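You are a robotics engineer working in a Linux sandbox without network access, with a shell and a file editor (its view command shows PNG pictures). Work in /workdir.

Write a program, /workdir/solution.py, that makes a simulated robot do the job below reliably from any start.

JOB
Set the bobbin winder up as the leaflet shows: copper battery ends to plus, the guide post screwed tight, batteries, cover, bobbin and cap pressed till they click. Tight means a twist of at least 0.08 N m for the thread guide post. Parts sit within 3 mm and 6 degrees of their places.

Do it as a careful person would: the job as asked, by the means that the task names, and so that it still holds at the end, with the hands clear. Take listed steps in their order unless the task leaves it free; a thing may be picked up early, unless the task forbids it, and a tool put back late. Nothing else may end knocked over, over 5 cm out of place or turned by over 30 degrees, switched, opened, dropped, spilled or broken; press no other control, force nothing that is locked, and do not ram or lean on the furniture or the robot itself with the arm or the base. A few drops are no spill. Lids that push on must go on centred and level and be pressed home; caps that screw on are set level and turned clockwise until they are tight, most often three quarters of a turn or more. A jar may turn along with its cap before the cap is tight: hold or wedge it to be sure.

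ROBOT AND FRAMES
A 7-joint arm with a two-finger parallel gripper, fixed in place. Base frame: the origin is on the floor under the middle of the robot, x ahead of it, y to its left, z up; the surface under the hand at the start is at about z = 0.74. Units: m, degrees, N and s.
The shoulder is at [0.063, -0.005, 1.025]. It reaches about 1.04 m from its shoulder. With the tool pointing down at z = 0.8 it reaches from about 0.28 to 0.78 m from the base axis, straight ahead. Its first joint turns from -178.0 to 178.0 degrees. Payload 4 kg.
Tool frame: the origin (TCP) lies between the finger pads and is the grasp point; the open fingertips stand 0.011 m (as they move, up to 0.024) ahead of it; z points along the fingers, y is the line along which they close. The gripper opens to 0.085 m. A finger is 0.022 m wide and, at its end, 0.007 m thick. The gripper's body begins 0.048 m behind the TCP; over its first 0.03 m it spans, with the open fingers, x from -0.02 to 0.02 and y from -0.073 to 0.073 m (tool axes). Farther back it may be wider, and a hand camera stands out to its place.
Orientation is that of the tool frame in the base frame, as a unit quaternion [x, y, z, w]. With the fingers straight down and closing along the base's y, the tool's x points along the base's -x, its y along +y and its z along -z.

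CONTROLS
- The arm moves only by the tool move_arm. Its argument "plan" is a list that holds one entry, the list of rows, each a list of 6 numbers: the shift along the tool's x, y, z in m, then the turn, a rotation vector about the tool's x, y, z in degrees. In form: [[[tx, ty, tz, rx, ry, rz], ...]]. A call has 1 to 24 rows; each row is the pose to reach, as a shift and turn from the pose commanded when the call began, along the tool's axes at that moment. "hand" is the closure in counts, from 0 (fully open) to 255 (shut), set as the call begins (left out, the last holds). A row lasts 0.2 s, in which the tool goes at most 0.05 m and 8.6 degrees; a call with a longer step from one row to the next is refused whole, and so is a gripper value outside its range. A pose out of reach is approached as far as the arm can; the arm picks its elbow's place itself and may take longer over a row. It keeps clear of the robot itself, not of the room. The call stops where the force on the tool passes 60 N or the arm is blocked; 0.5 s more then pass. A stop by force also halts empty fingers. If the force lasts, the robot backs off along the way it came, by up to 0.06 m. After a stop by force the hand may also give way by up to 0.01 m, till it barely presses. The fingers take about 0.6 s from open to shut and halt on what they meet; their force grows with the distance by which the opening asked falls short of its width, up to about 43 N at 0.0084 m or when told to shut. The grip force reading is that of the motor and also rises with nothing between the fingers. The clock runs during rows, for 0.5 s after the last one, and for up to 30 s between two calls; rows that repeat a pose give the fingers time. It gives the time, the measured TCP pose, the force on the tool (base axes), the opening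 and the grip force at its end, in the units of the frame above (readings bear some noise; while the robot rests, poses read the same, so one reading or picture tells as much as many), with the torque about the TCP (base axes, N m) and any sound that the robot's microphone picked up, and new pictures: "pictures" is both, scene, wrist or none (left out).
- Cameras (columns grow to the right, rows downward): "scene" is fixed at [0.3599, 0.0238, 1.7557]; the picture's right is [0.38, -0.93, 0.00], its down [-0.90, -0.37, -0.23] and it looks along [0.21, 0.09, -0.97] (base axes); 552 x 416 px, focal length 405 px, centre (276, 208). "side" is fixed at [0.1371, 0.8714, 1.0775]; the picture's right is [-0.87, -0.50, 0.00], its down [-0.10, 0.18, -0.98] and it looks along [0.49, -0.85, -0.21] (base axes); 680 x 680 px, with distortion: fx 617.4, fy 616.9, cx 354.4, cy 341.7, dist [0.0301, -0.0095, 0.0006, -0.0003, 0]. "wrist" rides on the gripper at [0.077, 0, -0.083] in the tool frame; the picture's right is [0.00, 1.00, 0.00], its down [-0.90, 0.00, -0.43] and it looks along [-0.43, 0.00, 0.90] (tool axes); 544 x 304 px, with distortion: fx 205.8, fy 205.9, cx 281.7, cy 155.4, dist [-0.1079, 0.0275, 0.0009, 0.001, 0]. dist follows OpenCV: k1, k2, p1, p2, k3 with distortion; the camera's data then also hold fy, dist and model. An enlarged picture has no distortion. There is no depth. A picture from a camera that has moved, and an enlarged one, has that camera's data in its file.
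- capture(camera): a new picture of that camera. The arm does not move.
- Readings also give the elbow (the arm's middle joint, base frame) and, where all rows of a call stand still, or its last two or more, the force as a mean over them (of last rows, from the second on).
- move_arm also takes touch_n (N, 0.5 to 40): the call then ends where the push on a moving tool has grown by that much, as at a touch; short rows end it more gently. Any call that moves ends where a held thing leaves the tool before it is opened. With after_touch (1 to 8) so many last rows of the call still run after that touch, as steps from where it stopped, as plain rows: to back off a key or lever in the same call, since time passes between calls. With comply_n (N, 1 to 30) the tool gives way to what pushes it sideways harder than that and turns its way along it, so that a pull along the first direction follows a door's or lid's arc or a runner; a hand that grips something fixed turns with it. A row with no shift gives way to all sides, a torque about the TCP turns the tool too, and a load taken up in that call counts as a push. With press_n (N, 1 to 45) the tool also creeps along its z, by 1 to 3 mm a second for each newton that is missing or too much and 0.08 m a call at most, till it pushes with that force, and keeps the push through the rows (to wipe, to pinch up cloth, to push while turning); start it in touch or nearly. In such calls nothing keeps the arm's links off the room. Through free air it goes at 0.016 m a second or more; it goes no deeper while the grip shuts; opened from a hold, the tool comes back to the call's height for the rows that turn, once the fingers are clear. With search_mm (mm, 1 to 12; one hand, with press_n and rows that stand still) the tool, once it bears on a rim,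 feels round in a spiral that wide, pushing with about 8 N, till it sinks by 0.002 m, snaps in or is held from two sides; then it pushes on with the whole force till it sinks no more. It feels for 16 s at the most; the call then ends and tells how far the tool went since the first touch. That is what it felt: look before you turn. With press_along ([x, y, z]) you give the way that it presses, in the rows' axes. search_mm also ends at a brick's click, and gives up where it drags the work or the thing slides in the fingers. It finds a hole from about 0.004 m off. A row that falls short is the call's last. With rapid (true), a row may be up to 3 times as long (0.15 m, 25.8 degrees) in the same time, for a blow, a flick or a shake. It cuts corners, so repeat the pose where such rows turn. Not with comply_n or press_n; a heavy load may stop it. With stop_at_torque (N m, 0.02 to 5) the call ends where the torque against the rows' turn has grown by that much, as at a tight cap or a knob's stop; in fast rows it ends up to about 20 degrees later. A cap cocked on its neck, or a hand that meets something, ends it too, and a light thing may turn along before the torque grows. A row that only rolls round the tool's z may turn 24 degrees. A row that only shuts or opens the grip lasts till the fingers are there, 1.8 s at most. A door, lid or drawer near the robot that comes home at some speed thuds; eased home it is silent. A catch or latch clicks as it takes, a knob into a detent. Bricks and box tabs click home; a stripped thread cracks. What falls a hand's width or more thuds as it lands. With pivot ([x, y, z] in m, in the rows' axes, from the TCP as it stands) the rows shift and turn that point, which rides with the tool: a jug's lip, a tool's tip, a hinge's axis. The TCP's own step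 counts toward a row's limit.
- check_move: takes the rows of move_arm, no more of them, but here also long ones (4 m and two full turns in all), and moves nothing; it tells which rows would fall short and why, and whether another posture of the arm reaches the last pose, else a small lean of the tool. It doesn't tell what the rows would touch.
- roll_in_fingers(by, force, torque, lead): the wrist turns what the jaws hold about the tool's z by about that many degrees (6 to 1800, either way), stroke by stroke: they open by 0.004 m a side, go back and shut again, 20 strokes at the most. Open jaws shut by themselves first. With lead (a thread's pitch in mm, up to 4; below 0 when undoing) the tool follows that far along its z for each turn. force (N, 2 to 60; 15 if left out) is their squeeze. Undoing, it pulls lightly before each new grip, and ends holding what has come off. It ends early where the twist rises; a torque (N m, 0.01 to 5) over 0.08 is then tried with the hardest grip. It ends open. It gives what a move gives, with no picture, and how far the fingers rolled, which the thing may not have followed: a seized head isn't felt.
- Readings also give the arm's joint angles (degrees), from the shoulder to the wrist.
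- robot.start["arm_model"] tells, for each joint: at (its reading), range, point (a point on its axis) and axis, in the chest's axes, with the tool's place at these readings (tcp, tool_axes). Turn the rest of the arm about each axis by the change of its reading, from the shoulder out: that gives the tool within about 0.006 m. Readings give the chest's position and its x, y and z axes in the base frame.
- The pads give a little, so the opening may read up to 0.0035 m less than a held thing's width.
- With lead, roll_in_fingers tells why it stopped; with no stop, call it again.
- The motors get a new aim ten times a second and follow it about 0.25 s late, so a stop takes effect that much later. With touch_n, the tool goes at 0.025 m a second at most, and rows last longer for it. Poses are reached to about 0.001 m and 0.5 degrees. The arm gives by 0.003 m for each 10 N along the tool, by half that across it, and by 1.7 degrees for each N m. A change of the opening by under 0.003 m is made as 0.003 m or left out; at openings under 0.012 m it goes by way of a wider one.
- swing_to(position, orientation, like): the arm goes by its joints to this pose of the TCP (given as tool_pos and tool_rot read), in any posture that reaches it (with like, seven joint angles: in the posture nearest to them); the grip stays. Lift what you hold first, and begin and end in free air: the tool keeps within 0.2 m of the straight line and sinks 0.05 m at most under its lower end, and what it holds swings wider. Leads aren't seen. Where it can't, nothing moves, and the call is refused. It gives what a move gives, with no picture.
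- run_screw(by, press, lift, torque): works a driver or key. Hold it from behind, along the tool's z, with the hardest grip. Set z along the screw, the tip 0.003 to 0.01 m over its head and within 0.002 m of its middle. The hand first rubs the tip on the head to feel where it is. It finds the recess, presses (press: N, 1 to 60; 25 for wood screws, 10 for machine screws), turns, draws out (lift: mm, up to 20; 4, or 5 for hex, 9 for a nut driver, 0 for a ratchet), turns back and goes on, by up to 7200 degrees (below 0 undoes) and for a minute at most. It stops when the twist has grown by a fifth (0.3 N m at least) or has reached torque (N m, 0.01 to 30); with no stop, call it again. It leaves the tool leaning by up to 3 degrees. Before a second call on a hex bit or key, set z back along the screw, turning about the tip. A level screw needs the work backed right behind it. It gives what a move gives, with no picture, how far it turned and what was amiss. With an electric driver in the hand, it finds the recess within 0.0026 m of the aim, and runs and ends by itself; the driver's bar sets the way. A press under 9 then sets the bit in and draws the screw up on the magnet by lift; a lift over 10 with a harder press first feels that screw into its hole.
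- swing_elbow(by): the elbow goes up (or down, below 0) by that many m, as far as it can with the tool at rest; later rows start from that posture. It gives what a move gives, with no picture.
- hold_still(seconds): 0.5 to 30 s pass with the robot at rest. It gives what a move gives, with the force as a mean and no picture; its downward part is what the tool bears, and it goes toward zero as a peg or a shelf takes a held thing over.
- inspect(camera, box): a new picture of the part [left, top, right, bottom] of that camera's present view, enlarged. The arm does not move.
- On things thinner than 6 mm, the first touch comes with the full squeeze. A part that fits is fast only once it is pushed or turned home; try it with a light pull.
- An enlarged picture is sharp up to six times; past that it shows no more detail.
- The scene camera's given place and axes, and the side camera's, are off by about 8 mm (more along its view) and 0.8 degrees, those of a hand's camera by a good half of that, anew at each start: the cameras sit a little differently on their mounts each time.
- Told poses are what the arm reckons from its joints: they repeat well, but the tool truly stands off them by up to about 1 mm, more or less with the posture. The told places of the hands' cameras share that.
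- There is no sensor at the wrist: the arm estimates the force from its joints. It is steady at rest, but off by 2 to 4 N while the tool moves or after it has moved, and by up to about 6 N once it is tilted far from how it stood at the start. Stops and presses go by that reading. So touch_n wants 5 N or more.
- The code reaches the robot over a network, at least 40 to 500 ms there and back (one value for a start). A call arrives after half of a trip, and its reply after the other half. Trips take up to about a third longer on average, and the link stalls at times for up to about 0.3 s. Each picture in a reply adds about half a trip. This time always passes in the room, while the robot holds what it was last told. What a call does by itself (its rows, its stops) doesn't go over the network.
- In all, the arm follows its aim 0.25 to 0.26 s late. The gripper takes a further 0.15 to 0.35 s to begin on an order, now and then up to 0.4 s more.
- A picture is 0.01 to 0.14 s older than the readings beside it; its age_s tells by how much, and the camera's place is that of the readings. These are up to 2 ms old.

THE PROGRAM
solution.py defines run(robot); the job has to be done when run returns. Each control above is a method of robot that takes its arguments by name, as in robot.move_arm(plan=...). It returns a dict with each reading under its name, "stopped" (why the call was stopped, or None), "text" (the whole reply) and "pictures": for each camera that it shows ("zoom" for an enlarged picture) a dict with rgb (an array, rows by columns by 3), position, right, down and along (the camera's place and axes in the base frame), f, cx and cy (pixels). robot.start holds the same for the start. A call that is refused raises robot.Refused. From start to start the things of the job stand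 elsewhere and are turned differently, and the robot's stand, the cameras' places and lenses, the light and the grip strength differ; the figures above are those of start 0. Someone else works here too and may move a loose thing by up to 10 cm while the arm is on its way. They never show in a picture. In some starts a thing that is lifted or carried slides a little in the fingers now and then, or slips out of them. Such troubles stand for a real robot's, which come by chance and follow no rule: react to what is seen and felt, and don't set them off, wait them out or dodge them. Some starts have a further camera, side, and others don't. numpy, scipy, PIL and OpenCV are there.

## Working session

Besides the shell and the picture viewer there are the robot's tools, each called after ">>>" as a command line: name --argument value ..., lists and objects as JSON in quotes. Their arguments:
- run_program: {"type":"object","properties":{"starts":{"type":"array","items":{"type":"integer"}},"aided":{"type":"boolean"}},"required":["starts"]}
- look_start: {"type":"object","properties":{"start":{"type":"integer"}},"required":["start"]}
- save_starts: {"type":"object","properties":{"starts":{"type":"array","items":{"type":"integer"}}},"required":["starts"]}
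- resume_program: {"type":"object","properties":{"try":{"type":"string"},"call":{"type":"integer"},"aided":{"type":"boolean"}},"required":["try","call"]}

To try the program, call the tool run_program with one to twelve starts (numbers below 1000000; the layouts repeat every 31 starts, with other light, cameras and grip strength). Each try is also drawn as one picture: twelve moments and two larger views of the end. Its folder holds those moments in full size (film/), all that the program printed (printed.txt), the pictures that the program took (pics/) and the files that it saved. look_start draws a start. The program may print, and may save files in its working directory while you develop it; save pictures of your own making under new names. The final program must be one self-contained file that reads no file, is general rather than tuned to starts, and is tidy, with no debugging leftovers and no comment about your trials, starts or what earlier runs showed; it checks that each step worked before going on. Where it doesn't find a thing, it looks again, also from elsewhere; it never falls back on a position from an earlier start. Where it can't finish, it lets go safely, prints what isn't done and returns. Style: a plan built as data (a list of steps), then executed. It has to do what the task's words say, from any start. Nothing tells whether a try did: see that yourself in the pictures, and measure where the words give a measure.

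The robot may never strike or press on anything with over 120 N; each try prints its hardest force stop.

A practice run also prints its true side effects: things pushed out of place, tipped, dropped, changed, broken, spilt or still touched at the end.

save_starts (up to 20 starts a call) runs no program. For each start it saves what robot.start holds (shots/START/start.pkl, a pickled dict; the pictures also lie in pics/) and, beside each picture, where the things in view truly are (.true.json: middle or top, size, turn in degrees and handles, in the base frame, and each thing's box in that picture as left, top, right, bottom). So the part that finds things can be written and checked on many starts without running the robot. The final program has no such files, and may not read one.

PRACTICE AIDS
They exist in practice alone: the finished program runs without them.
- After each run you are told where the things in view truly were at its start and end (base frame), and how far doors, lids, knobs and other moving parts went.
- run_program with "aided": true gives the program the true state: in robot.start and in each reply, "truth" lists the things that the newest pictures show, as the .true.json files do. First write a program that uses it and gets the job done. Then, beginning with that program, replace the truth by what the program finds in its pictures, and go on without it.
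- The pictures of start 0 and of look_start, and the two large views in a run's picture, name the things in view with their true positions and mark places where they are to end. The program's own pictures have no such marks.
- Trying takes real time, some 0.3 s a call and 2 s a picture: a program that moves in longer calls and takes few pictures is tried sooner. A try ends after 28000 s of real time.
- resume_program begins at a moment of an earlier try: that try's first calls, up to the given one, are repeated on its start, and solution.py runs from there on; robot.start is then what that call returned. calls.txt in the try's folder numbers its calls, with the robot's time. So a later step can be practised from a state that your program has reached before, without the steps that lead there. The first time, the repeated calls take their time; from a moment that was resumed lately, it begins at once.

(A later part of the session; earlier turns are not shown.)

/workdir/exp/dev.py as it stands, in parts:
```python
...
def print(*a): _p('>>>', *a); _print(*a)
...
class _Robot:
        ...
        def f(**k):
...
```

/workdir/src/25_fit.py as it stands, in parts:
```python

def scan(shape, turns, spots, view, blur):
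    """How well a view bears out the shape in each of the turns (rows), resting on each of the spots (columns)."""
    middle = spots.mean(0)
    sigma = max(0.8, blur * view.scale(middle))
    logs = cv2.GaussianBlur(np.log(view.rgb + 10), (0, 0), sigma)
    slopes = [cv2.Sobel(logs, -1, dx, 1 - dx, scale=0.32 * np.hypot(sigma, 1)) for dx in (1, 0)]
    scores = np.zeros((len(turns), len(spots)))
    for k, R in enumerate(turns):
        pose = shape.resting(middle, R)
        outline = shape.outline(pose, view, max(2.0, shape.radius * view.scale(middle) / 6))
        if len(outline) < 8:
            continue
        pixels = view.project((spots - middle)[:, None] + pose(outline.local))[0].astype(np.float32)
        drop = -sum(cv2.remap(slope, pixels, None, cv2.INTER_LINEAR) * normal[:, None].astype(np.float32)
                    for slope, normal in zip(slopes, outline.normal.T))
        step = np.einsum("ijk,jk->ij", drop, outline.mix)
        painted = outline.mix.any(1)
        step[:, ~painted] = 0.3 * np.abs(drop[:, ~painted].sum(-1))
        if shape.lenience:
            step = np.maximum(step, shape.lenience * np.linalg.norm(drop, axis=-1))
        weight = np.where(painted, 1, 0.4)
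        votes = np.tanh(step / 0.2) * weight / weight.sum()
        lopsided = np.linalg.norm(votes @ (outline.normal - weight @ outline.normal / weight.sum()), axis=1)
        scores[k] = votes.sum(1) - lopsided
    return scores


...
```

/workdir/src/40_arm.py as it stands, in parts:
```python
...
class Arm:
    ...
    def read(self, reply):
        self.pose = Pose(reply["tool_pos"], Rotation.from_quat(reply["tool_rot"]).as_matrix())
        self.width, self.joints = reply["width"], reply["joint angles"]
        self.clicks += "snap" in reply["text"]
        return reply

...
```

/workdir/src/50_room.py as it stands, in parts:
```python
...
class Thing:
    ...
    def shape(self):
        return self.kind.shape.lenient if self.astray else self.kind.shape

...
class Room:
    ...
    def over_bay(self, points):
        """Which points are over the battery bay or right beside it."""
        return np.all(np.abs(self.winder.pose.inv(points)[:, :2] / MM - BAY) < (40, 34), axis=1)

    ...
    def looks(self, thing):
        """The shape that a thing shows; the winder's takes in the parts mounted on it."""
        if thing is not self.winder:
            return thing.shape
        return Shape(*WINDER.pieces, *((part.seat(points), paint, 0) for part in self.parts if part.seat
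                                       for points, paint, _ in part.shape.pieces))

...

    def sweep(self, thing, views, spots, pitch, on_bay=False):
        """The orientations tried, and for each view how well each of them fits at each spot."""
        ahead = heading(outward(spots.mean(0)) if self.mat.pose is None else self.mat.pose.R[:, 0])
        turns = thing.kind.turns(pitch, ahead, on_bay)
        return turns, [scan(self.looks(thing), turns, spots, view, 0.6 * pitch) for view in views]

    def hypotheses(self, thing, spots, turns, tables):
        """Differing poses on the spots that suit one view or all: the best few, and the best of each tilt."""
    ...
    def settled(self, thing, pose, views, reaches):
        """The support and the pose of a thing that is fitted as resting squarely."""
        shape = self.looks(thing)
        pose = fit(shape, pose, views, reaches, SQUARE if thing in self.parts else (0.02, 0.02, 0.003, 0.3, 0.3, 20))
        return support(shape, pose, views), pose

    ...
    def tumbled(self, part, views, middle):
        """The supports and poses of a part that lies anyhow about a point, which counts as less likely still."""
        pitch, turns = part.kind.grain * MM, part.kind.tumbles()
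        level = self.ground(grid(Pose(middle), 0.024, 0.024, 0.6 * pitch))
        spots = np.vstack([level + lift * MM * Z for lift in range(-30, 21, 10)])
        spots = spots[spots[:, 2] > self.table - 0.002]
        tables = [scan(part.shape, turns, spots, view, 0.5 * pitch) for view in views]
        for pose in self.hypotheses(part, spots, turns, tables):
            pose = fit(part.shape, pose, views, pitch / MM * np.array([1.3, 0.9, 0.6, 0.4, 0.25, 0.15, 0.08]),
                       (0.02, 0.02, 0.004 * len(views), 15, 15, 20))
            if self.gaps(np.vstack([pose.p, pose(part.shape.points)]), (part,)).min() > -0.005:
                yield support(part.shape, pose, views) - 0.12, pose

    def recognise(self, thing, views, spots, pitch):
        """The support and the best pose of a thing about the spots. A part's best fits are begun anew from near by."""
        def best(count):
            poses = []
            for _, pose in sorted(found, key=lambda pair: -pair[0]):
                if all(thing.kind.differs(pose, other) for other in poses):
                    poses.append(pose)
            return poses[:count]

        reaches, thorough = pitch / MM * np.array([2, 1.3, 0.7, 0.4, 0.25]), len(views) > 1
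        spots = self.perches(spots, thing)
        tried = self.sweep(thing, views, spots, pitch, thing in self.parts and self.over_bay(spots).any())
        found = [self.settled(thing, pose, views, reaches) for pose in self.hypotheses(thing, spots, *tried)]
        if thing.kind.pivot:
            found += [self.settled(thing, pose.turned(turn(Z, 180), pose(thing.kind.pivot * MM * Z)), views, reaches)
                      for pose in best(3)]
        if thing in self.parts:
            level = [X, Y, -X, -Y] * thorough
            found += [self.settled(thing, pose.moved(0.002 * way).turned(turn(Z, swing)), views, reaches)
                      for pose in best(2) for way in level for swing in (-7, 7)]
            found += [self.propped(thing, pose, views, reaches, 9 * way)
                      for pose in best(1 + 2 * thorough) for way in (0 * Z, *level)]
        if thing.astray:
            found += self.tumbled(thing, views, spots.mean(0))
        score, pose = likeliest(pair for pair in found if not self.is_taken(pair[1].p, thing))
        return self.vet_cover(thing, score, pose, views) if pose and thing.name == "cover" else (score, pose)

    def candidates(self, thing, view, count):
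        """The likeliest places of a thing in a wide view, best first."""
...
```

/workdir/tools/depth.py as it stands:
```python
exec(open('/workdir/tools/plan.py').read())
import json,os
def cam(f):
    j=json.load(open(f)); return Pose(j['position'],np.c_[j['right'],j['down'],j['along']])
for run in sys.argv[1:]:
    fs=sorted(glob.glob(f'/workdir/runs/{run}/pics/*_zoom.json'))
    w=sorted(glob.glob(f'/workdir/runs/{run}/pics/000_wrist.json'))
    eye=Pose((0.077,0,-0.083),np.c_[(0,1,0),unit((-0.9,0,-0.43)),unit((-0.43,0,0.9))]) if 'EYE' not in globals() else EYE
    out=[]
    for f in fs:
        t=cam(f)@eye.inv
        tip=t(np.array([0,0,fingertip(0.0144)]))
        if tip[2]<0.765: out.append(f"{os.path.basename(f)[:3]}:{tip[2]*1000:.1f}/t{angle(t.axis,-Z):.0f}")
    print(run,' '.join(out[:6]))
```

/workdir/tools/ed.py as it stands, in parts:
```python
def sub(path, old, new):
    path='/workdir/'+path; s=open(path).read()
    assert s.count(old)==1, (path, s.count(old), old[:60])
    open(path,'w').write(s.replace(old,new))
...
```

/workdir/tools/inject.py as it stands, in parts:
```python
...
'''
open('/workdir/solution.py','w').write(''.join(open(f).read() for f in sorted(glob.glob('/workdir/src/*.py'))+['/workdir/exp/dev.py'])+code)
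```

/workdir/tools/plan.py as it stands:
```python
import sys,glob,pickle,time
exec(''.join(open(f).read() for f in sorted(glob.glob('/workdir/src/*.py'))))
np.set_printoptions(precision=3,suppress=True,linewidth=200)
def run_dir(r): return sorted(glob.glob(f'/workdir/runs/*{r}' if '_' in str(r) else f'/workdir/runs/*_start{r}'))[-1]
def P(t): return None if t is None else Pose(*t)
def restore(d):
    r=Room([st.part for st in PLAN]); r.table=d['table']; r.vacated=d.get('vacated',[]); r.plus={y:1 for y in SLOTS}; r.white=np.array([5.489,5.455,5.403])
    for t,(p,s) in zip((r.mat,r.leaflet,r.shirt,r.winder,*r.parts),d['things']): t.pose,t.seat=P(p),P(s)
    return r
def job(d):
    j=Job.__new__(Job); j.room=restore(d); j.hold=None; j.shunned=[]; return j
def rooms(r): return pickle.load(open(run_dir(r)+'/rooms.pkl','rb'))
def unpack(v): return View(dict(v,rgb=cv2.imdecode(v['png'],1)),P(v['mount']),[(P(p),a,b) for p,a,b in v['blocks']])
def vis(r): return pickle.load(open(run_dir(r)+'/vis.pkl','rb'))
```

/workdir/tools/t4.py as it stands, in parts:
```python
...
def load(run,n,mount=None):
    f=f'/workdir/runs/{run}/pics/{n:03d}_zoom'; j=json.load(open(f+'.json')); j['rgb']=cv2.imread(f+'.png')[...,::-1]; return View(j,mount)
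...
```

```bash
cd /workdir; OMP_NUM_THREADS=1 timeout 500 python3 tools/labb.py 1 bobbin post
```

```text
053_start0 721 post 0 0 | 0.47 [-9.  8. -4.] | 0.64 [-0.6 -0.6  1. ] 0
053_start0 880 bobbin 0 2 | 0.86 [-0. -0. -2.] | 0.71 [ 0.1 -0.1  0.4] 0
053_start3 415 post 64 0 | 0.58 [-1.  9. 16.] | 0.38 [ 3.5  4.3 15.8] 51
053_start3 551 bobbin 0 1 | 0.47 [-14.  -4. -30.] | 0.22 [ -6.5  -9.4 -30.5] 35
054_start4 701 bobbin 90 0 | 0.75 [ 1. -1.  1.] | 0.52 [ 2.2 -0.8  2.3] 2
054_start4 748 bobbin 180 2 | 0.55 [ 1.  0. -1.] | 0.82 [ 1.5  0.7 -0. ] 0
054_start7 529 post 180 5 | 0.77 [-1. -0.  0.] | 0.70 [-0.4 -0.4  0. ] 0
054_start8 629 post 0 2 | 0.75 [-1.  1.  1.] | 0.59 [-0.5  0.   0.4] 0
054_start8 765 bobbin 90 1 | 0.33 [ 2. -2.  1.] | 0.41 [ 0.3 -0.6  3.3] 2
054_start9 607 post 0 2 | 0.85 [ 1.  1. -0.] | 0.70 [ 0.5  0.6 -0.4] 0
054_start9 636 post 0 2 | 0.62 [ 0.  0. -0.] | 0.30 [-1.7 -0.8  7. ] 174
054_start9 761 bobbin 0 2 | 0.23 [ 8. 10.  6.] | 0.34 [-1.3  0.3  5.6] 35
bobbin 17 [0.23 0.41 0.76] [0.22 0.38 0.75] cpu [0.2 2.1]
post 25 [0.47 0.58 0.79] [0.3  0.61 0.75] cpu [0.7 4.1]
```

```bash
cd /workdir; cat > /tmp/rk.py <<'E'
exec(open('/workdir/tools/plan.py').read())
import multiprocessing as mp
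cv2.setNumThreads(1)
C=[(f.split('/')[-2],d) for f in sorted(glob.glob('/workdir/runs/*/lab.pkl')) for d in pickle.load(open(f,'rb')) if 'views' in d]
def one(c):
    run,d=c; out=[]
    for att in (1,2):
        r=restore(d['room']); r.white=d['white']; th=r.parts[d['index']]; th.pose=None; th.attempts=att; c0=np.array(d['truth']['centre'])
        cand=list(r.candidates(th,unpack(d['wide']),12)); out.append(next((i for i,s in enumerate(cand) if np.linalg.norm((s-c0)[:2])<0.025),99))
    return run,d['call'],d['name'],d['truth']['tilt'],*out
if __name__=='__main__':
    with mp.Pool(2) as p: R=p.map(one,C,chunksize=2)
    for r in R:
        if max(r[4:])>1: print(*r)
E
OMP_NUM_THREADS=1 timeout 550 python3 /tmp/rk.py
```

```text
053_start0 535 cover 36 2 2
053_start0 880 bobbin 0 2 6
053_start1 674 bobbin 180 0 10
053_start2 71 battery 76 99 99
053_start2 506 bobbin 0 0 3
053_start2 753 cap 0 0 3
053_start3 321 post 90 1 2
053_start3 775 spool 0 3 0
054_start4 163 battery 44 1 2
054_start4 701 bobbin 90 0 2
054_start4 748 bobbin 180 2 1
054_start5 676 bobbin 0 0 3
054_start6 304 cover 49 0 2
054_start6 415 cover 46 0 2
054_start6 718 bobbin 0 0 5
054_start6 745 bobbin 0 0 6
054_start7 529 post 180 5 6
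054_start7 685 bobbin 0 0 99
054_start7 712 bobbin 0 0 5
054_start8 629 post 0 2 3
054_start8 765 bobbin 90 1 4
054_start9 607 post 0 2 2
054_start9 636 post 0 2 2
054_start9 761 bobbin 0 2 0
```

```bash
cd /workdir; cp src/25_fit.py /tmp/25_keep.py; cp src/20_vision.py /tmp/20_keep.py; grep -n "shape.lenience" src/*.py; python3 - <<'E'
import sys; sys.path.insert(0,'tools')
from ed import sub
import glob
for f in glob.glob('src/*.py'):
    s=open(f).read()
    old="""        if shape.lenience:
            step = np.maximum(step, shape.lenience * np.linalg.norm(drop, axis=-1))
"""
    if old in s: sub(f,old,""); print(f)
E
(OMP_NUM_THREADS=1 python3 tools/labb.py 2 > /tmp/lb2.txt 2>&1 &) ; sleep 570; cat /tmp/lb2.txt
```

```text
src/25_fit.py:21:        if shape.lenience:
src/25_fit.py:22:            step = np.maximum(step, shape.lenience * np.linalg.norm(drop, axis=-1))
src/25_fit.py
```

```bash
cd /workdir; pgrep -f labb.py; cat /tmp/lb2.txt
```

```text
053_start0 535 cover 36 2 | 0.84 [-1. -0.  3.] | 0.64 [ 0.  -0.7  1.6] 2
053_start0 880 bobbin 0 2 | 0.89 [-0. -0. -2.] | 0.82 [ 0.1 -0.1  0.4] 0
053_start1 272 cover 176 0 | 0.62 [ 2. 15. 30.] | 0.75 [-0.   0.5  2.3] 0
053_start2 71 battery 76 -1 | 0.37 [-17.  15.   1.] | 0.83 [-0.4 -0.8  0.5] 0
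053_start2 242 cover 16 0 | 0.68 [-17.  -2. -19.] | 0.58 [ 0.2 -0.2  2.1] 0
053_start2 366 cover 21 0 | 0.78 [ 1. -1.  5.] | 0.65 [1.1 0.1 3.8] 7
053_start3 125 battery 0 0 | 0.81 [-10.   4. -29.] | 0.88 [-0.4 -0.9  0.6] 0
053_start3 415 post 64 0 | 0.58 [-1.  9. 16.] | 0.46 [1.3 0.3 3.3] 1
053_start3 551 bobbin 0 1 | 0.56 [-13.  -4. -30.] | 0.52 [ 0.1 -0.3  2. ] 6
053_start3 775 spool 0 3 | 0.83 [1. 0. 1.] | 0.74 [ 0.8 -0.2  0.9] 0
054_start4 389 cover 45 0 | 0.80 [ 2. -0.  4.] | 0.47 [-0.2  0.2 -1.9] 3
054_start4 748 bobbin 180 2 | 0.60 [ 1.  0. -1.] | 0.84 [ 1.5  0.7 -0. ] 0
054_start7 529 post 180 5 | 0.77 [-1. -0.  0.] | 0.71 [-0.4 -0.4 -0. ] 0
054_start8 629 post 0 2 | 0.79 [-1.  0.  1.] | 0.70 [-0.6 -0.1  0.1] 0
054_start9 490 cover 157 0 | 0.68 [ 1.  2. -2.] | 0.60 [-0.   0.4  0.2] 5
054_start9 607 post 0 2 | 0.85 [ 1.  1. -0.] | 0.75 [ 0.6  0.6 -0.4] 0
054_start9 636 post 0 2 | 0.71 [ 0.  0. -0.] | 0.47 [ 0.2  0.3 14.7] 175
054_start9 761 bobbin 0 2 | 0.23 [ 8. 10.  6.] | 0.85 [ 0.6 -0.1  0.2] 1
battery 33 [0.37 0.73 0.83] [0.68 0.76 0.83] cpu [0.9 3.2]
bobbin 17 [0.23 0.58 0.78] [0.52 0.73 0.85] cpu [1.1 4.2]
cap 24 [0.66 0.83 0.94] [0.77 0.78 0.87] cpu [1.2 4.4]
cover 31 [0.56 0.68 0.78] [0.47 0.64 0.76] cpu [3.3 8.1]
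post 25 [0.58 0.65 0.79] [0.46 0.69 0.79] cpu [1.7 6.4]
spool 26 [0.72 0.74 0.81] [0.69 0.72 0.86] cpu [1.1 3.3]
```

```bash
cd /workdir; cat tools/labv.py; OMP_NUM_THREADS=1 timeout 200 python3 tools/labv.py 054_start9:636 053_start3:415; ls -t v | head -3
```

```text
# labv.py RUN:CALL ... -> wide, far and close views of lab cases
exec(open('/workdir/tools/plan.py').read())
def lab(r): return pickle.load(open(run_dir(r)+'/lab.pkl','rb'))
if __name__=='__main__':
    rows=[]
    for a in sys.argv[1:]:
        r,c=a.split(':'); d=min(lab(r),key=lambda d:abs(d['call']-int(c)))
        ims=[cv2.imdecode(v['png'],1)[...,::-1] for v in [d['wide'],d['far']]+d.get('views',[d['far']]*2)[:1]]
        ims=[cv2.resize(i,(435,243),interpolation=cv2.INTER_AREA) for i in ims]; cv2.putText(ims[0],a,(2,14),0,.5,(0,255,255),1); rows.append(np.hstack(ims))
    cv2.imwrite('/workdir/v/a.jpg',np.vstack(rows))
a.jpg
a.png
b.jpg
```

View /workdir/v/a.jpg

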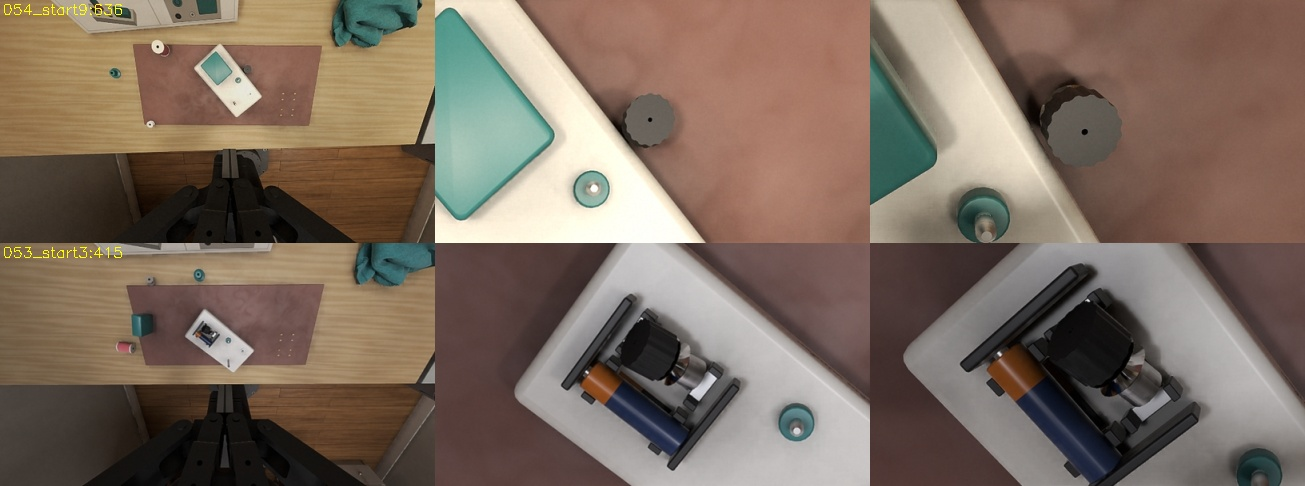

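```bash
cd /workdir; python3 - <<'E'
import sys; sys.path.insert(0,'tools')
from ed import sub
sub('src/25_fit.py','def scan(shape, turns, spots, view, blur):','def scan(shape, turns, spots, view, blur, lenience):')
sub('src/25_fit.py',"""        weight = np.where(painted, 1, 0.4)
        votes""","""        if lenience:
            step = np.maximum(step, lenience * np.linalg.norm(drop, axis=-1))
        weight = np.where(painted, 1, 0.4)
        votes""")
sub('src/50_room.py','def sweep(self, thing, views, spots, pitch, on_bay=False):','def sweep(self, thing, views, spots, pitch, on_bay=False, lenience=0.0):')
sub('src/50_room.py','scan(self.looks(thing), turns, spots, view, 0.6 * pitch) for view','scan(self.looks(thing), turns, spots, view, 0.6 * pitch, lenience) for view')
sub('src/50_room.py','scan(part.shape, turns, spots, view, 0.5 * pitch) for view','scan(part.shape, turns, spots, view, 0.5 * pitch, 0) for view')
sub('src/50_room.py',"""        tried = self.sweep(thing, views, spots, pitch, thing in self.parts and self.over_bay(spots).any())
        found = [self.settled(thing, pose, views, reaches) for pose in self.hypotheses(thing, spots, *tried)]
""","""        on_bay = thing in self.parts and self.over_bay(spots).any()
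        sweeps = [self.sweep(thing, views, spots, pitch, on_bay, lenience) for lenience in {0, thing.shape.lenience}]
        found = [self.settled(thing, pose, views, reaches)
                 for sweep in sweeps for pose in self.hypotheses(thing, spots, *sweep)]
""")
E
grep -n "scan(" src/*.py exp/*.py tools/*.py | head -20
(OMP_NUM_THREADS=1 python3 tools/labb.py 2 > /tmp/lb3.txt 2>&1 &) ; sleep 5
```

```text
src/25_fit.py:3:def scan(shape, turns, spots, view, blur, lenience):
src/50_room.py:128:        return turns, [scan(self.looks(thing), turns, spots, view, 0.6 * pitch, lenience) for view in views]
src/50_room.py:163:        tables = [scan(part.shape, turns, spots, view, 0.5 * pitch, 0) for view in views]
```

```bash
cd /workdir; for i in $(seq 56); do pgrep -f "tools/labb" >/dev/null || break; sleep 10; done; cat /tmp/lb3.txt
```

```text
(no output)
```

```bash
cd /workdir; ps aux | grep "tools/labb" | grep -v grep | wc -l; cat /tmp/lb3.txt
```

```text
0
053_start0 535 cover 36 2 | 0.84 [-1. -0.  3.] | 0.64 [ 0.  -0.7  1.6] 2
053_start0 880 bobbin 0 2 | 0.89 [-0. -0. -2.] | 0.82 [ 0.1 -0.1  0.4] 0
053_start2 71 battery 76 -1 | 0.37 [-17.  15.   1.] | 0.83 [-0.4 -0.8  0.5] 0
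053_start2 242 cover 16 0 | 0.68 [-17.  -2. -19.] | 0.58 [ 0.2 -0.2  2.1] 0
053_start2 366 cover 21 0 | 0.78 [ 1. -1.  5.] | 0.67 [1.  0.2 3.9] 6
053_start3 125 battery 0 0 | 0.81 [-10.   4. -29.] | 0.88 [-0.4 -0.9  0.6] 0
053_start3 551 bobbin 0 1 | 0.56 [-13.  -4. -30.] | 0.52 [ 0.1 -0.3  2. ] 6
053_start3 775 spool 0 3 | 0.83 [1. 0. 1.] | 0.74 [ 0.8 -0.2  0.9] 0
054_start4 389 cover 45 0 | 0.80 [ 2. -0.  4.] | 0.47 [-0.2  0.2 -1.9] 3
054_start4 748 bobbin 180 2 | 0.62 [ 1.  0. -1.] | 0.84 [ 1.5  0.7 -0. ] 0
054_start7 529 post 180 5 | 0.79 [-1. -0.  0.] | 0.71 [-0.4 -0.4 -0. ] 0
054_start8 629 post 0 2 | 0.79 [-1.  0.  1.] | 0.70 [-0.6 -0.1  0.1] 0
054_start9 490 cover 157 0 | 0.68 [ 1.  2. -2.] | 0.60 [-0.   0.4  0.2] 5
054_start9 607 post 0 2 | 0.85 [ 1.  1. -0.] | 0.75 [ 0.6  0.6 -0.4] 0
054_start9 636 post 0 2 | 0.71 [ 0.  0. -0.] | 0.73 [-0.1  0.2 -0.4] 0
054_start9 761 bobbin 0 2 | 1.00 [1. 0. 0.] | 0.93 [ 0.6 -0.1  0.2] 0
battery 33 [0.37 0.73 0.83] [0.69 0.76 0.83] cpu [1.1 4.2]
bobbin 17 [0.56 0.62 0.86] [0.52 0.73 0.88] cpu [1.3 5.5]
cap 24 [0.62 0.83 0.94] [0.77 0.78 0.87] cpu [1.6 6.2]
cover 31 [0.56 0.68 0.78] [0.47 0.64 0.76] cpu [ 4.2 10. ]
post 25 [0.59 0.65 0.79] [0.68 0.71 0.79] cpu [2.4 9.8]
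spool 26 [0.72 0.74 0.81] [0.69 0.72 0.86] cpu [1.4 4.4]
```

```bash
cd /workdir; rm -rf src_v6; cp -r src src_v6; cat src/*.py > solution.py; awk 'length>120' solution.py | wc -l; python3 -m pyflakes solution.py 2>&1 | head; python3 - <<'E'
import re,collections
s=open('/workdir/solution.py').read()
names=set(re.findall(r'def (\w+)',s))|set(re.findall(r'^([A-Z_]+)\b',s,re.M))|set(re.findall(r'self\.(\w+)',s))
print([n for n in names if len(re.findall(r'\b'+n+r'\b',s))<2])
E
python3 -c "import ast;ast.parse(open('solution.py').read())"; wc solution.py
```

```text
0
python3.13: No module named pyflakes
['__matmul__', '__call__', '__len__']
 1642 10325 82547 solution.py
```

>>> run_program --starts '[241,242,243,244,245,246,247,248,249,250]' --aided false

```text
start 241: the program ran to its end; ended at 474 s after 264 calls; force stops 0; side effects: none; picture: runs/055_start241/film.png
truly, at the start (base frame, m): bobbin winder middle [0.669, 0.074, 0.791], turned 158.0 degrees; winding spool middle [0.482, 0.164, 0.761], turned 132.0 degrees; battery middle [0.574, -0.065, 0.756], turned -89.0 degrees; battery middle [0.624, -0.064, 0.756], turned -89.0 degrees; battery cover middle [0.766, -0.101, 0.761], turned -147.0 degrees; thread guide post middle [0.466, 0.018, 0.751], turned -99.0 degrees; empty bobbin middle [0.706, 0.29, 0.755], turned 148.0 degrees; spool cap middle [0.74, 0.469, 0.748], turned -77.0 degrees; bobbin winder board middle [0.645, 0.126, 0.746], turned -89.0 degrees
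truly, at the end (base frame, m): bobbin winder middle [0.67, 0.075, 0.791], turned 158.0 degrees; winding spool middle [0.71, 0.033, 0.8], turned 126.0 degrees; battery middle [0.62, 0.079, 0.79], turned 158.0 degrees; battery middle [0.629, 0.102, 0.79], turned 158.0 degrees; battery cover middle [0.625, 0.091, 0.791], turned 158.0 degrees; thread guide post middle [0.741, 0.074, 0.798], turned 110.0 degrees; empty bobbin middle [0.69, 0.092, 0.793], turned 118.0 degrees; spool cap middle [0.709, 0.033, 0.83], turned -104.0 degrees; bobbin winder board middle [0.646, 0.126, 0.746], turned -89.0 degrees; bobbin winder leaflet middle [0.913, 0.26, 0.873], turned -90.0 degrees
All steps are done.

start 242: the program ran to its end; ended at 466 s after 262 calls; force stops 0; side effects: none; picture: runs/055_start242/film.png
truly, at the start (base frame, m): bobbin winder middle [0.617, 0.07, 0.791], turned -90.0 degrees; winding spool middle [0.475, -0.032, 0.761], turned -166.0 degrees; battery middle [0.563, -0.12, 0.756], turned -90.0 degrees; battery middle [0.613, -0.12, 0.756], turned -90.0 degrees; battery cover middle [0.698, -0.193, 0.761], turned -132.0 degrees; thread guide post middle [0.703, 0.162, 0.76], turned -79.0 degrees; empty bobbin middle [0.791, 0.038, 0.746], turned 178.0 degrees; spool cap middle [0.687, 0.223, 0.757], turned -114.0 degrees; bobbin winder board middle [0.637, 0.07, 0.746], turned -90.0 degrees
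truly, at the end (base frame, m): bobbin winder middle [0.617, 0.07, 0.791], turned -90.0 degrees; winding spool middle [0.641, 0.122, 0.8], turned -141.0 degrees; battery middle [0.632, 0.022, 0.79], turned -90.0 degrees; battery middle [0.606, 0.022, 0.79], turned -90.0 degrees; battery cover middle [0.619, 0.022, 0.791], turned -90.0 degrees; thread guide post middle [0.591, 0.136, 0.798], turned -114.0 degrees; empty bobbin middle [0.593, 0.082, 0.793], turned 134.0 degrees; spool cap middle [0.641, 0.122, 0.83], turned -106.0 degrees; bobbin winder board middle [0.637, 0.07, 0.746], turned -90.0 degrees; bobbin winder leaflet middle [0.928, 0.191, 0.873], turned -86.0 degrees
All steps are done.

start 243: the program ran to its end; ended at 486 s after 266 calls; force stops 0; side effects: none; picture: runs/055_start243/film.png
truly, at the start (base frame, m): bobbin winder middle [0.619, 0.181, 0.791], turned 121.0 degrees; winding spool middle [0.741, 0.181, 0.77], turned -46.0 degrees; battery middle [0.595, -0.047, 0.756], turned -87.0 degrees; battery middle [0.645, -0.044, 0.756], turned -87.0 degrees; battery cover middle [0.767, -0.095, 0.761], turned -161.0 degrees; thread guide post middle [0.531, 0.421, 0.754], turned 124.0 degrees; empty bobbin middle [0.487, 0.183, 0.746], turned -38.0 degrees; spool cap middle [0.479, 0.412, 0.748], turned 123.0 degrees; bobbin winder board middle [0.659, 0.147, 0.746], turned -87.0 degrees
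truly, at the end (base frame, m): bobbin winder middle [0.618, 0.18, 0.791], turned 120.0 degrees; winding spool middle [0.624, 0.123, 0.8], turned -52.0 degrees; battery middle [0.604, 0.227, 0.79], turned 120.0 degrees; battery middle [0.581, 0.215, 0.79], turned 120.0 degrees; battery cover middle [0.592, 0.221, 0.791], turned 120.0 degrees; thread guide post middle [0.674, 0.136, 0.798], turned 136.0 degrees; empty bobbin middle [0.645, 0.182, 0.793], turned -74.0 degrees; spool cap middle [0.623, 0.123, 0.83], turned 91.0 degrees; bobbin winder board middle [0.659, 0.147, 0.746], turned -87.0 degrees; bobbin winder leaflet middle [0.912, 0.316, 0.873], turned -90.0 degrees
All steps are done.

start 244: the program ran to its end; ended at 512 s after 301 calls; force stops 0; side effects: none; picture: runs/055_start244/film.png
truly, at the start (base frame, m): bobbin winder middle [0.617, 0.167, 0.791], turned -110.0 degrees; winding spool middle [0.432, 0.336, 0.761], turned 172.0 degrees; battery middle [0.522, -0.039, 0.756], turned -92.0 degrees; battery middle [0.572, -0.04, 0.756], turned -92.0 degrees; battery cover middle [0.607, -0.136, 0.759], turned 106.0 degrees; thread guide post middle [0.657, 0.024, 0.76], turned -89.0 degrees; empty bobbin middle [0.696, 0.379, 0.755], turned 0.0 degrees; spool cap middle [0.433, 0.226, 0.748], turned 120.0 degrees; bobbin winder board middle [0.602, 0.149, 0.746], turned -92.0 degrees; teal t-shirt middle [0.797, -0.271, 0.768], its own corners (two of the hem, then the upper outer ends) [[0.734, -0.253, 0.742], [0.763, -0.34, 0.742], [0.793, -0.367, 0.741], [0.753, -0.188, 0.741]], the middle of its top edge [0.897, -0.292, 0.742], 20% lying open
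truly, at the end (base frame, m): bobbin winder middle [0.618, 0.167, 0.791], turned -110.0 degrees; winding spool middle [0.657, 0.208, 0.8], turned 147.0 degrees; battery middle [0.591, 0.126, 0.79], turned -110.0 degrees; battery middle [0.615, 0.117, 0.79], turned -109.0 degrees; battery cover middle [0.603, 0.122, 0.791], turned -110.0 degrees; thread guide post middle [0.615, 0.238, 0.798], turned -77.0 degrees; empty bobbin middle [0.599, 0.187, 0.793], turned 36.0 degrees; spool cap middle [0.658, 0.208, 0.83], turned 115.0 degrees; bobbin winder board middle [0.602, 0.149, 0.746], turned -92.0 degrees; bobbin winder leaflet middle [0.862, 0.264, 0.873], turned -94.0 degrees
All steps are done.

start 245: the program ran to its end; ended at 540 s after 303 calls; force stops 0; side effects: none; picture: runs/055_start245/film.png
truly, at the start (base frame, m): bobbin winder middle [0.567, 0.164, 0.791], turned -86.0 degrees; winding spool middle [0.648, 0.231, 0.77], turned 168.0 degrees; battery middle [0.525, -0.029, 0.756], turned -86.0 degrees; battery middle [0.575, -0.026, 0.756], turned -86.0 degrees; battery cover middle [0.663, -0.055, 0.761], turned 96.0 degrees; thread guide post middle [0.687, 0.057, 0.76], turned 2.0 degrees; empty bobbin middle [0.712, 0.202, 0.751], turned 174.0 degrees; spool cap middle [0.479, 0.174, 0.757], turned 147.0 degrees; bobbin winder board middle [0.587, 0.165, 0.746], turned -86.0 degrees
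truly, at the end (base frame, m): bobbin winder middle [0.567, 0.164, 0.791], turned -86.0 degrees; winding spool middle [0.587, 0.217, 0.8], turned 165.0 degrees; battery middle [0.585, 0.117, 0.79], turned -86.0 degrees; battery middle [0.559, 0.116, 0.79], turned -86.0 degrees; battery cover middle [0.572, 0.117, 0.791], turned -86.0 degrees; thread guide post middle [0.537, 0.229, 0.798], turned 73.0 degrees; empty bobbin middle [0.542, 0.175, 0.793], turned -44.0 degrees; spool cap middle [0.588, 0.218, 0.83], turned 154.0 degrees; bobbin winder board middle [0.587, 0.166, 0.746], turned -86.0 degrees; bobbin winder leaflet middle [0.842, 0.291, 0.873], turned -89.0 degrees
press the cover on: the cover is no longer where it was
All steps are done.

start 246: the program ran to its end; ended at 698 s after 339 calls; force stops 0; side effects: none; picture: runs/055_start246/film.png
truly, at the start (base frame, m): bobbin winder middle [0.731, 0.159, 0.791], turned -164.0 degrees; winding spool middle [0.54, 0.21, 0.755], turned -87.0 degrees; battery middle [0.636, -0.04, 0.756], turned -90.0 degrees; battery middle [0.686, -0.04, 0.756], turned -90.0 degrees; battery cover middle [0.532, -0.082, 0.752], turned 28.0 degrees; thread guide post middle [0.545, 0.32, 0.751], turned -64.0 degrees; empty bobbin middle [0.532, 0.385, 0.746], turned -158.0 degrees; spool cap middle [0.784, 0.315, 0.757], turned 115.0 degrees
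truly, at the end (base frame, m): bobbin winder middle [0.732, 0.16, 0.791], turned -163.0 degrees; winding spool middle [0.788, 0.152, 0.8], turned -141.0 degrees; battery middle [0.69, 0.132, 0.79], turned -164.0 degrees; battery middle [0.682, 0.156, 0.79], turned -163.0 degrees; battery cover middle [0.686, 0.144, 0.791], turned 17.0 degrees; thread guide post middle [0.787, 0.204, 0.798], turned -113.0 degrees; empty bobbin middle [0.736, 0.186, 0.793], turned -172.0 degrees; spool cap middle [0.788, 0.152, 0.83], turned 111.0 degrees; bobbin winder board middle [0.71, 0.15, 0.746], turned -90.0 degrees; bobbin winder leaflet middle [0.975, 0.282, 0.873], turned -93.0 degrees
All steps are done.

start 247: the program ran to its end; ended at 525 s after 266 calls; force stops 0; side effects: none; picture: runs/055_start247/film.png
truly, at the start (base frame, m): bobbin winder middle [0.692, 0.236, 0.791], turned 77.0 degrees; winding spool middle [0.57, 0.422, 0.77], turned -13.0 degrees; battery middle [0.563, 0.03, 0.756], turned -90.0 degrees; battery middle [0.613, 0.03, 0.756], turned -90.0 degrees; battery cover middle [0.723, -0.032, 0.761], turned 31.0 degrees; thread guide post middle [0.542, 0.327, 0.76], turned 4.0 degrees; empty bobbin middle [0.542, 0.27, 0.755], turned 39.0 degrees; spool cap middle [0.495, 0.409, 0.748], turned 100.0 degrees; bobbin winder board middle [0.637, 0.22, 0.746], turned -90.0 degrees
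truly, at the end (base frame, m): bobbin winder middle [0.692, 0.237, 0.791], turned 77.0 degrees; winding spool middle [0.657, 0.193, 0.8], turned -35.0 degrees; battery middle [0.714, 0.281, 0.79], turned 76.0 degrees; battery middle [0.689, 0.287, 0.79], turned 77.0 degrees; battery cover middle [0.702, 0.284, 0.791], turned 77.0 degrees; thread guide post middle [0.702, 0.167, 0.798], turned 70.0 degrees; empty bobbin middle [0.713, 0.22, 0.793], turned 64.0 degrees; spool cap middle [0.657, 0.192, 0.83], turned 112.0 degrees; bobbin winder board middle [0.637, 0.22, 0.746], turned -90.0 degrees; bobbin winder leaflet middle [0.9, 0.369, 0.873], turned -87.0 degrees
All steps are done.

start 248: the program ran to its end; ended at 501 s after 273 calls; force stops 0; side effects: none; picture: runs/055_start248/film.png
truly, at the start (base frame, m): bobbin winder middle [0.651, 0.1, 0.791], turned 93.0 degrees; winding spool middle [0.482, 0.33, 0.761], turned -88.0 degrees; battery middle [0.563, -0.07, 0.756], turned -90.0 degrees; battery middle [0.613, -0.07, 0.756], turned -90.0 degrees; battery cover middle [0.479, 0.0, 0.752], turned 8.0 degrees; thread guide post middle [0.523, 0.211, 0.76], turned 43.0 degrees; empty bobbin middle [0.792, 0.28, 0.746], turned -134.0 degrees; spool cap middle [0.489, 0.146, 0.748], turned -125.0 degrees; bobbin winder board middle [0.637, 0.12, 0.746], turned -90.0 degrees
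truly, at the end (base frame, m): bobbin winder middle [0.651, 0.1, 0.791], turned 92.0 degrees; winding spool middle [0.629, 0.047, 0.8], turned -118.0 degrees; battery middle [0.634, 0.147, 0.79], turned 92.0 degrees; battery middle [0.66, 0.148, 0.79], turned 93.0 degrees; battery cover middle [0.647, 0.148, 0.791], turned 92.0 degrees; thread guide post middle [0.68, 0.035, 0.798], turned 75.0 degrees; empty bobbin middle [0.676, 0.089, 0.793], turned 149.0 degrees; spool cap middle [0.629, 0.047, 0.83], turned -134.0 degrees; bobbin winder board middle [0.637, 0.12, 0.746], turned -90.0 degrees; bobbin winder leaflet middle [0.929, 0.212, 0.873], turned -93.0 degrees
All steps are done.

start 249: the program ran to its end; ended at 529 s after 279 calls; force stops 0; side effects: none; picture: runs/055_start249/film.png
truly, at the start (base frame, m): bobbin winder middle [0.667, 0.17, 0.791], turned -90.0 degrees; winding spool middle [0.823, 0.307, 0.761], turned -1.0 degrees; battery middle [0.613, -0.02, 0.756], turned -90.0 degrees; battery middle [0.663, -0.02, 0.756], turned -90.0 degrees; battery cover middle [0.538, -0.009, 0.757], turned 110.0 degrees; thread guide post middle [0.53, 0.131, 0.751], turned 94.0 degrees; empty bobbin middle [0.527, 0.322, 0.746], turned -79.0 degrees; spool cap middle [0.571, 0.221, 0.757], turned 104.0 degrees; bobbin winder board middle [0.687, 0.17, 0.746], turned -90.0 degrees
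truly, at the end (base frame, m): bobbin winder middle [0.665, 0.17, 0.791], turned -89.0 degrees; winding spool middle [0.687, 0.222, 0.8], turned 5.0 degrees; battery middle [0.681, 0.122, 0.79], turned -89.0 degrees; battery middle [0.655, 0.122, 0.79], turned -89.0 degrees; battery cover middle [0.668, 0.122, 0.791], turned -89.0 degrees; thread guide post middle [0.637, 0.235, 0.798], turned 137.0 degrees; empty bobbin middle [0.64, 0.181, 0.793], turned -35.0 degrees; spool cap middle [0.687, 0.223, 0.83], turned 91.0 degrees; bobbin winder board middle [0.687, 0.17, 0.746], turned -90.0 degrees; bobbin winder leaflet middle [0.958, 0.289, 0.873], turned -89.0 degrees
All steps are done.

start 250: the program ran to its end; ended at 509 s after 265 calls; force stops 0; side effects: none; picture: runs/055_start250/film.png
truly, at the start (base frame, m): bobbin winder middle [0.582, 0.267, 0.791], turned 121.0 degrees; winding spool middle [0.656, 0.516, 0.77], turned -142.0 degrees; battery middle [0.463, 0.091, 0.756], turned -93.0 degrees; battery middle [0.513, 0.088, 0.756], turned -93.0 degrees; battery cover middle [0.383, 0.09, 0.757], turned -164.0 degrees; thread guide post middle [0.416, 0.462, 0.751], turned -124.0 degrees; empty bobbin middle [0.453, 0.307, 0.755], turned -35.0 degrees; spool cap middle [0.409, 0.591, 0.748], turned -81.0 degrees
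truly, at the end (base frame, m): bobbin winder middle [0.583, 0.265, 0.791], turned 120.0 degrees; winding spool middle [0.589, 0.208, 0.8], turned -151.0 degrees; battery middle [0.546, 0.299, 0.79], turned 120.0 degrees; battery middle [0.568, 0.312, 0.79], turned 120.0 degrees; battery cover middle [0.557, 0.306, 0.791], turned -60.0 degrees; thread guide post middle [0.639, 0.221, 0.798], turned -91.0 degrees; empty bobbin middle [0.61, 0.267, 0.793], turned -85.0 degrees; spool cap middle [0.589, 0.208, 0.83], turned -141.0 degrees; bobbin winder board middle [0.548, 0.276, 0.746], turned -93.0 degrees; bobbin winder leaflet middle [0.822, 0.382, 0.873], turned -98.0 degrees
All steps are done.
```

```bash
cd /workdir; cat tools/proof.py; python3 tools/proof.py runs/055_start*; ls runs/055_start241; grep -c . runs/055_start241/calls.txt; for d in runs/055_start*; do echo $d $(grep -ci "snap" $d/calls.txt) $(grep -ci "twist" $d/calls.txt); done
```

```text
exec(open('/workdir/tools/depth.py').read().split("for run in")[0])
eye=Pose((0.077,0,-0.083),np.c_[(0,1,0),unit((-0.9,0,-0.43)),unit((-0.43,0,0.9))])
cells=[]
for run in sys.argv[1:]:
    fs=sorted(glob.glob(f'/workdir/runs/{run}/pics/*_zoom.json'))
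    z=[(cam(f)@eye.inv)(np.array([0,0,fingertip(0.0144)]))[2] for f in fs]
    picks=[i for i in range(len(fs)-4) if z[i]<0.768 and 0.79<z[i+1]<0.86 and abs(z[i+1]-z[i+2])<1e-3]
    ims=[cv2.resize(cv2.imread(fs[i].replace('json','png'))[:,112:432],(160,152),interpolation=cv2.INTER_AREA) for i in (picks[0]+3,picks[1]+3,-1)]
    cv2.putText(ims[0],run.split('start')[1],(2,14),0,.5,(0,0,255),2); cells.append(np.hstack(ims))
cells+=[cells[0]*0]*(-len(cells)%3)
cv2.imwrite('/workdir/v/a.jpg',np.vstack([np.hstack(cells[i:i+3]) for i in range(0,len(cells),3)]))
calls.txt
film
film.png
pics
printed.txt
solution.py
264
runs/055_start241 0 0
runs/055_start242 0 0
runs/055_start243 0 0
runs/055_start244 0 0
runs/055_start245 0 0
runs/055_start246 0 0
runs/055_start247 0 0
runs/055_start248 0 0
runs/055_start249 0 0
runs/055_start250 0 0Traceback (most recent call last):
  File "/workdir/tools/proof.py", line 8, in <module>
    ims=[cv2.resize(cv2.imread(fs[i].replace('json','png'))[:,112:432],(160,152),interpolation=cv2.INTER_AREA) for i in (picks[0]+3,picks[1]+3,-1)]
                                                                                                                         ~~~~~^^^
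IndexError: list index out of range
```

View /workdir/v/a.jpg

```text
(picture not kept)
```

```bash
cd /workdir; python3 tools/proof.py $(cd runs; ls -d 055_start*); ls -l v/a.jpg; cmp solution.py runs/055_start241/solution.py && echo same
```

```text
-rw-r--r-- 1 agent agent 239880 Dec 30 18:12 v/a.jpg
same
```

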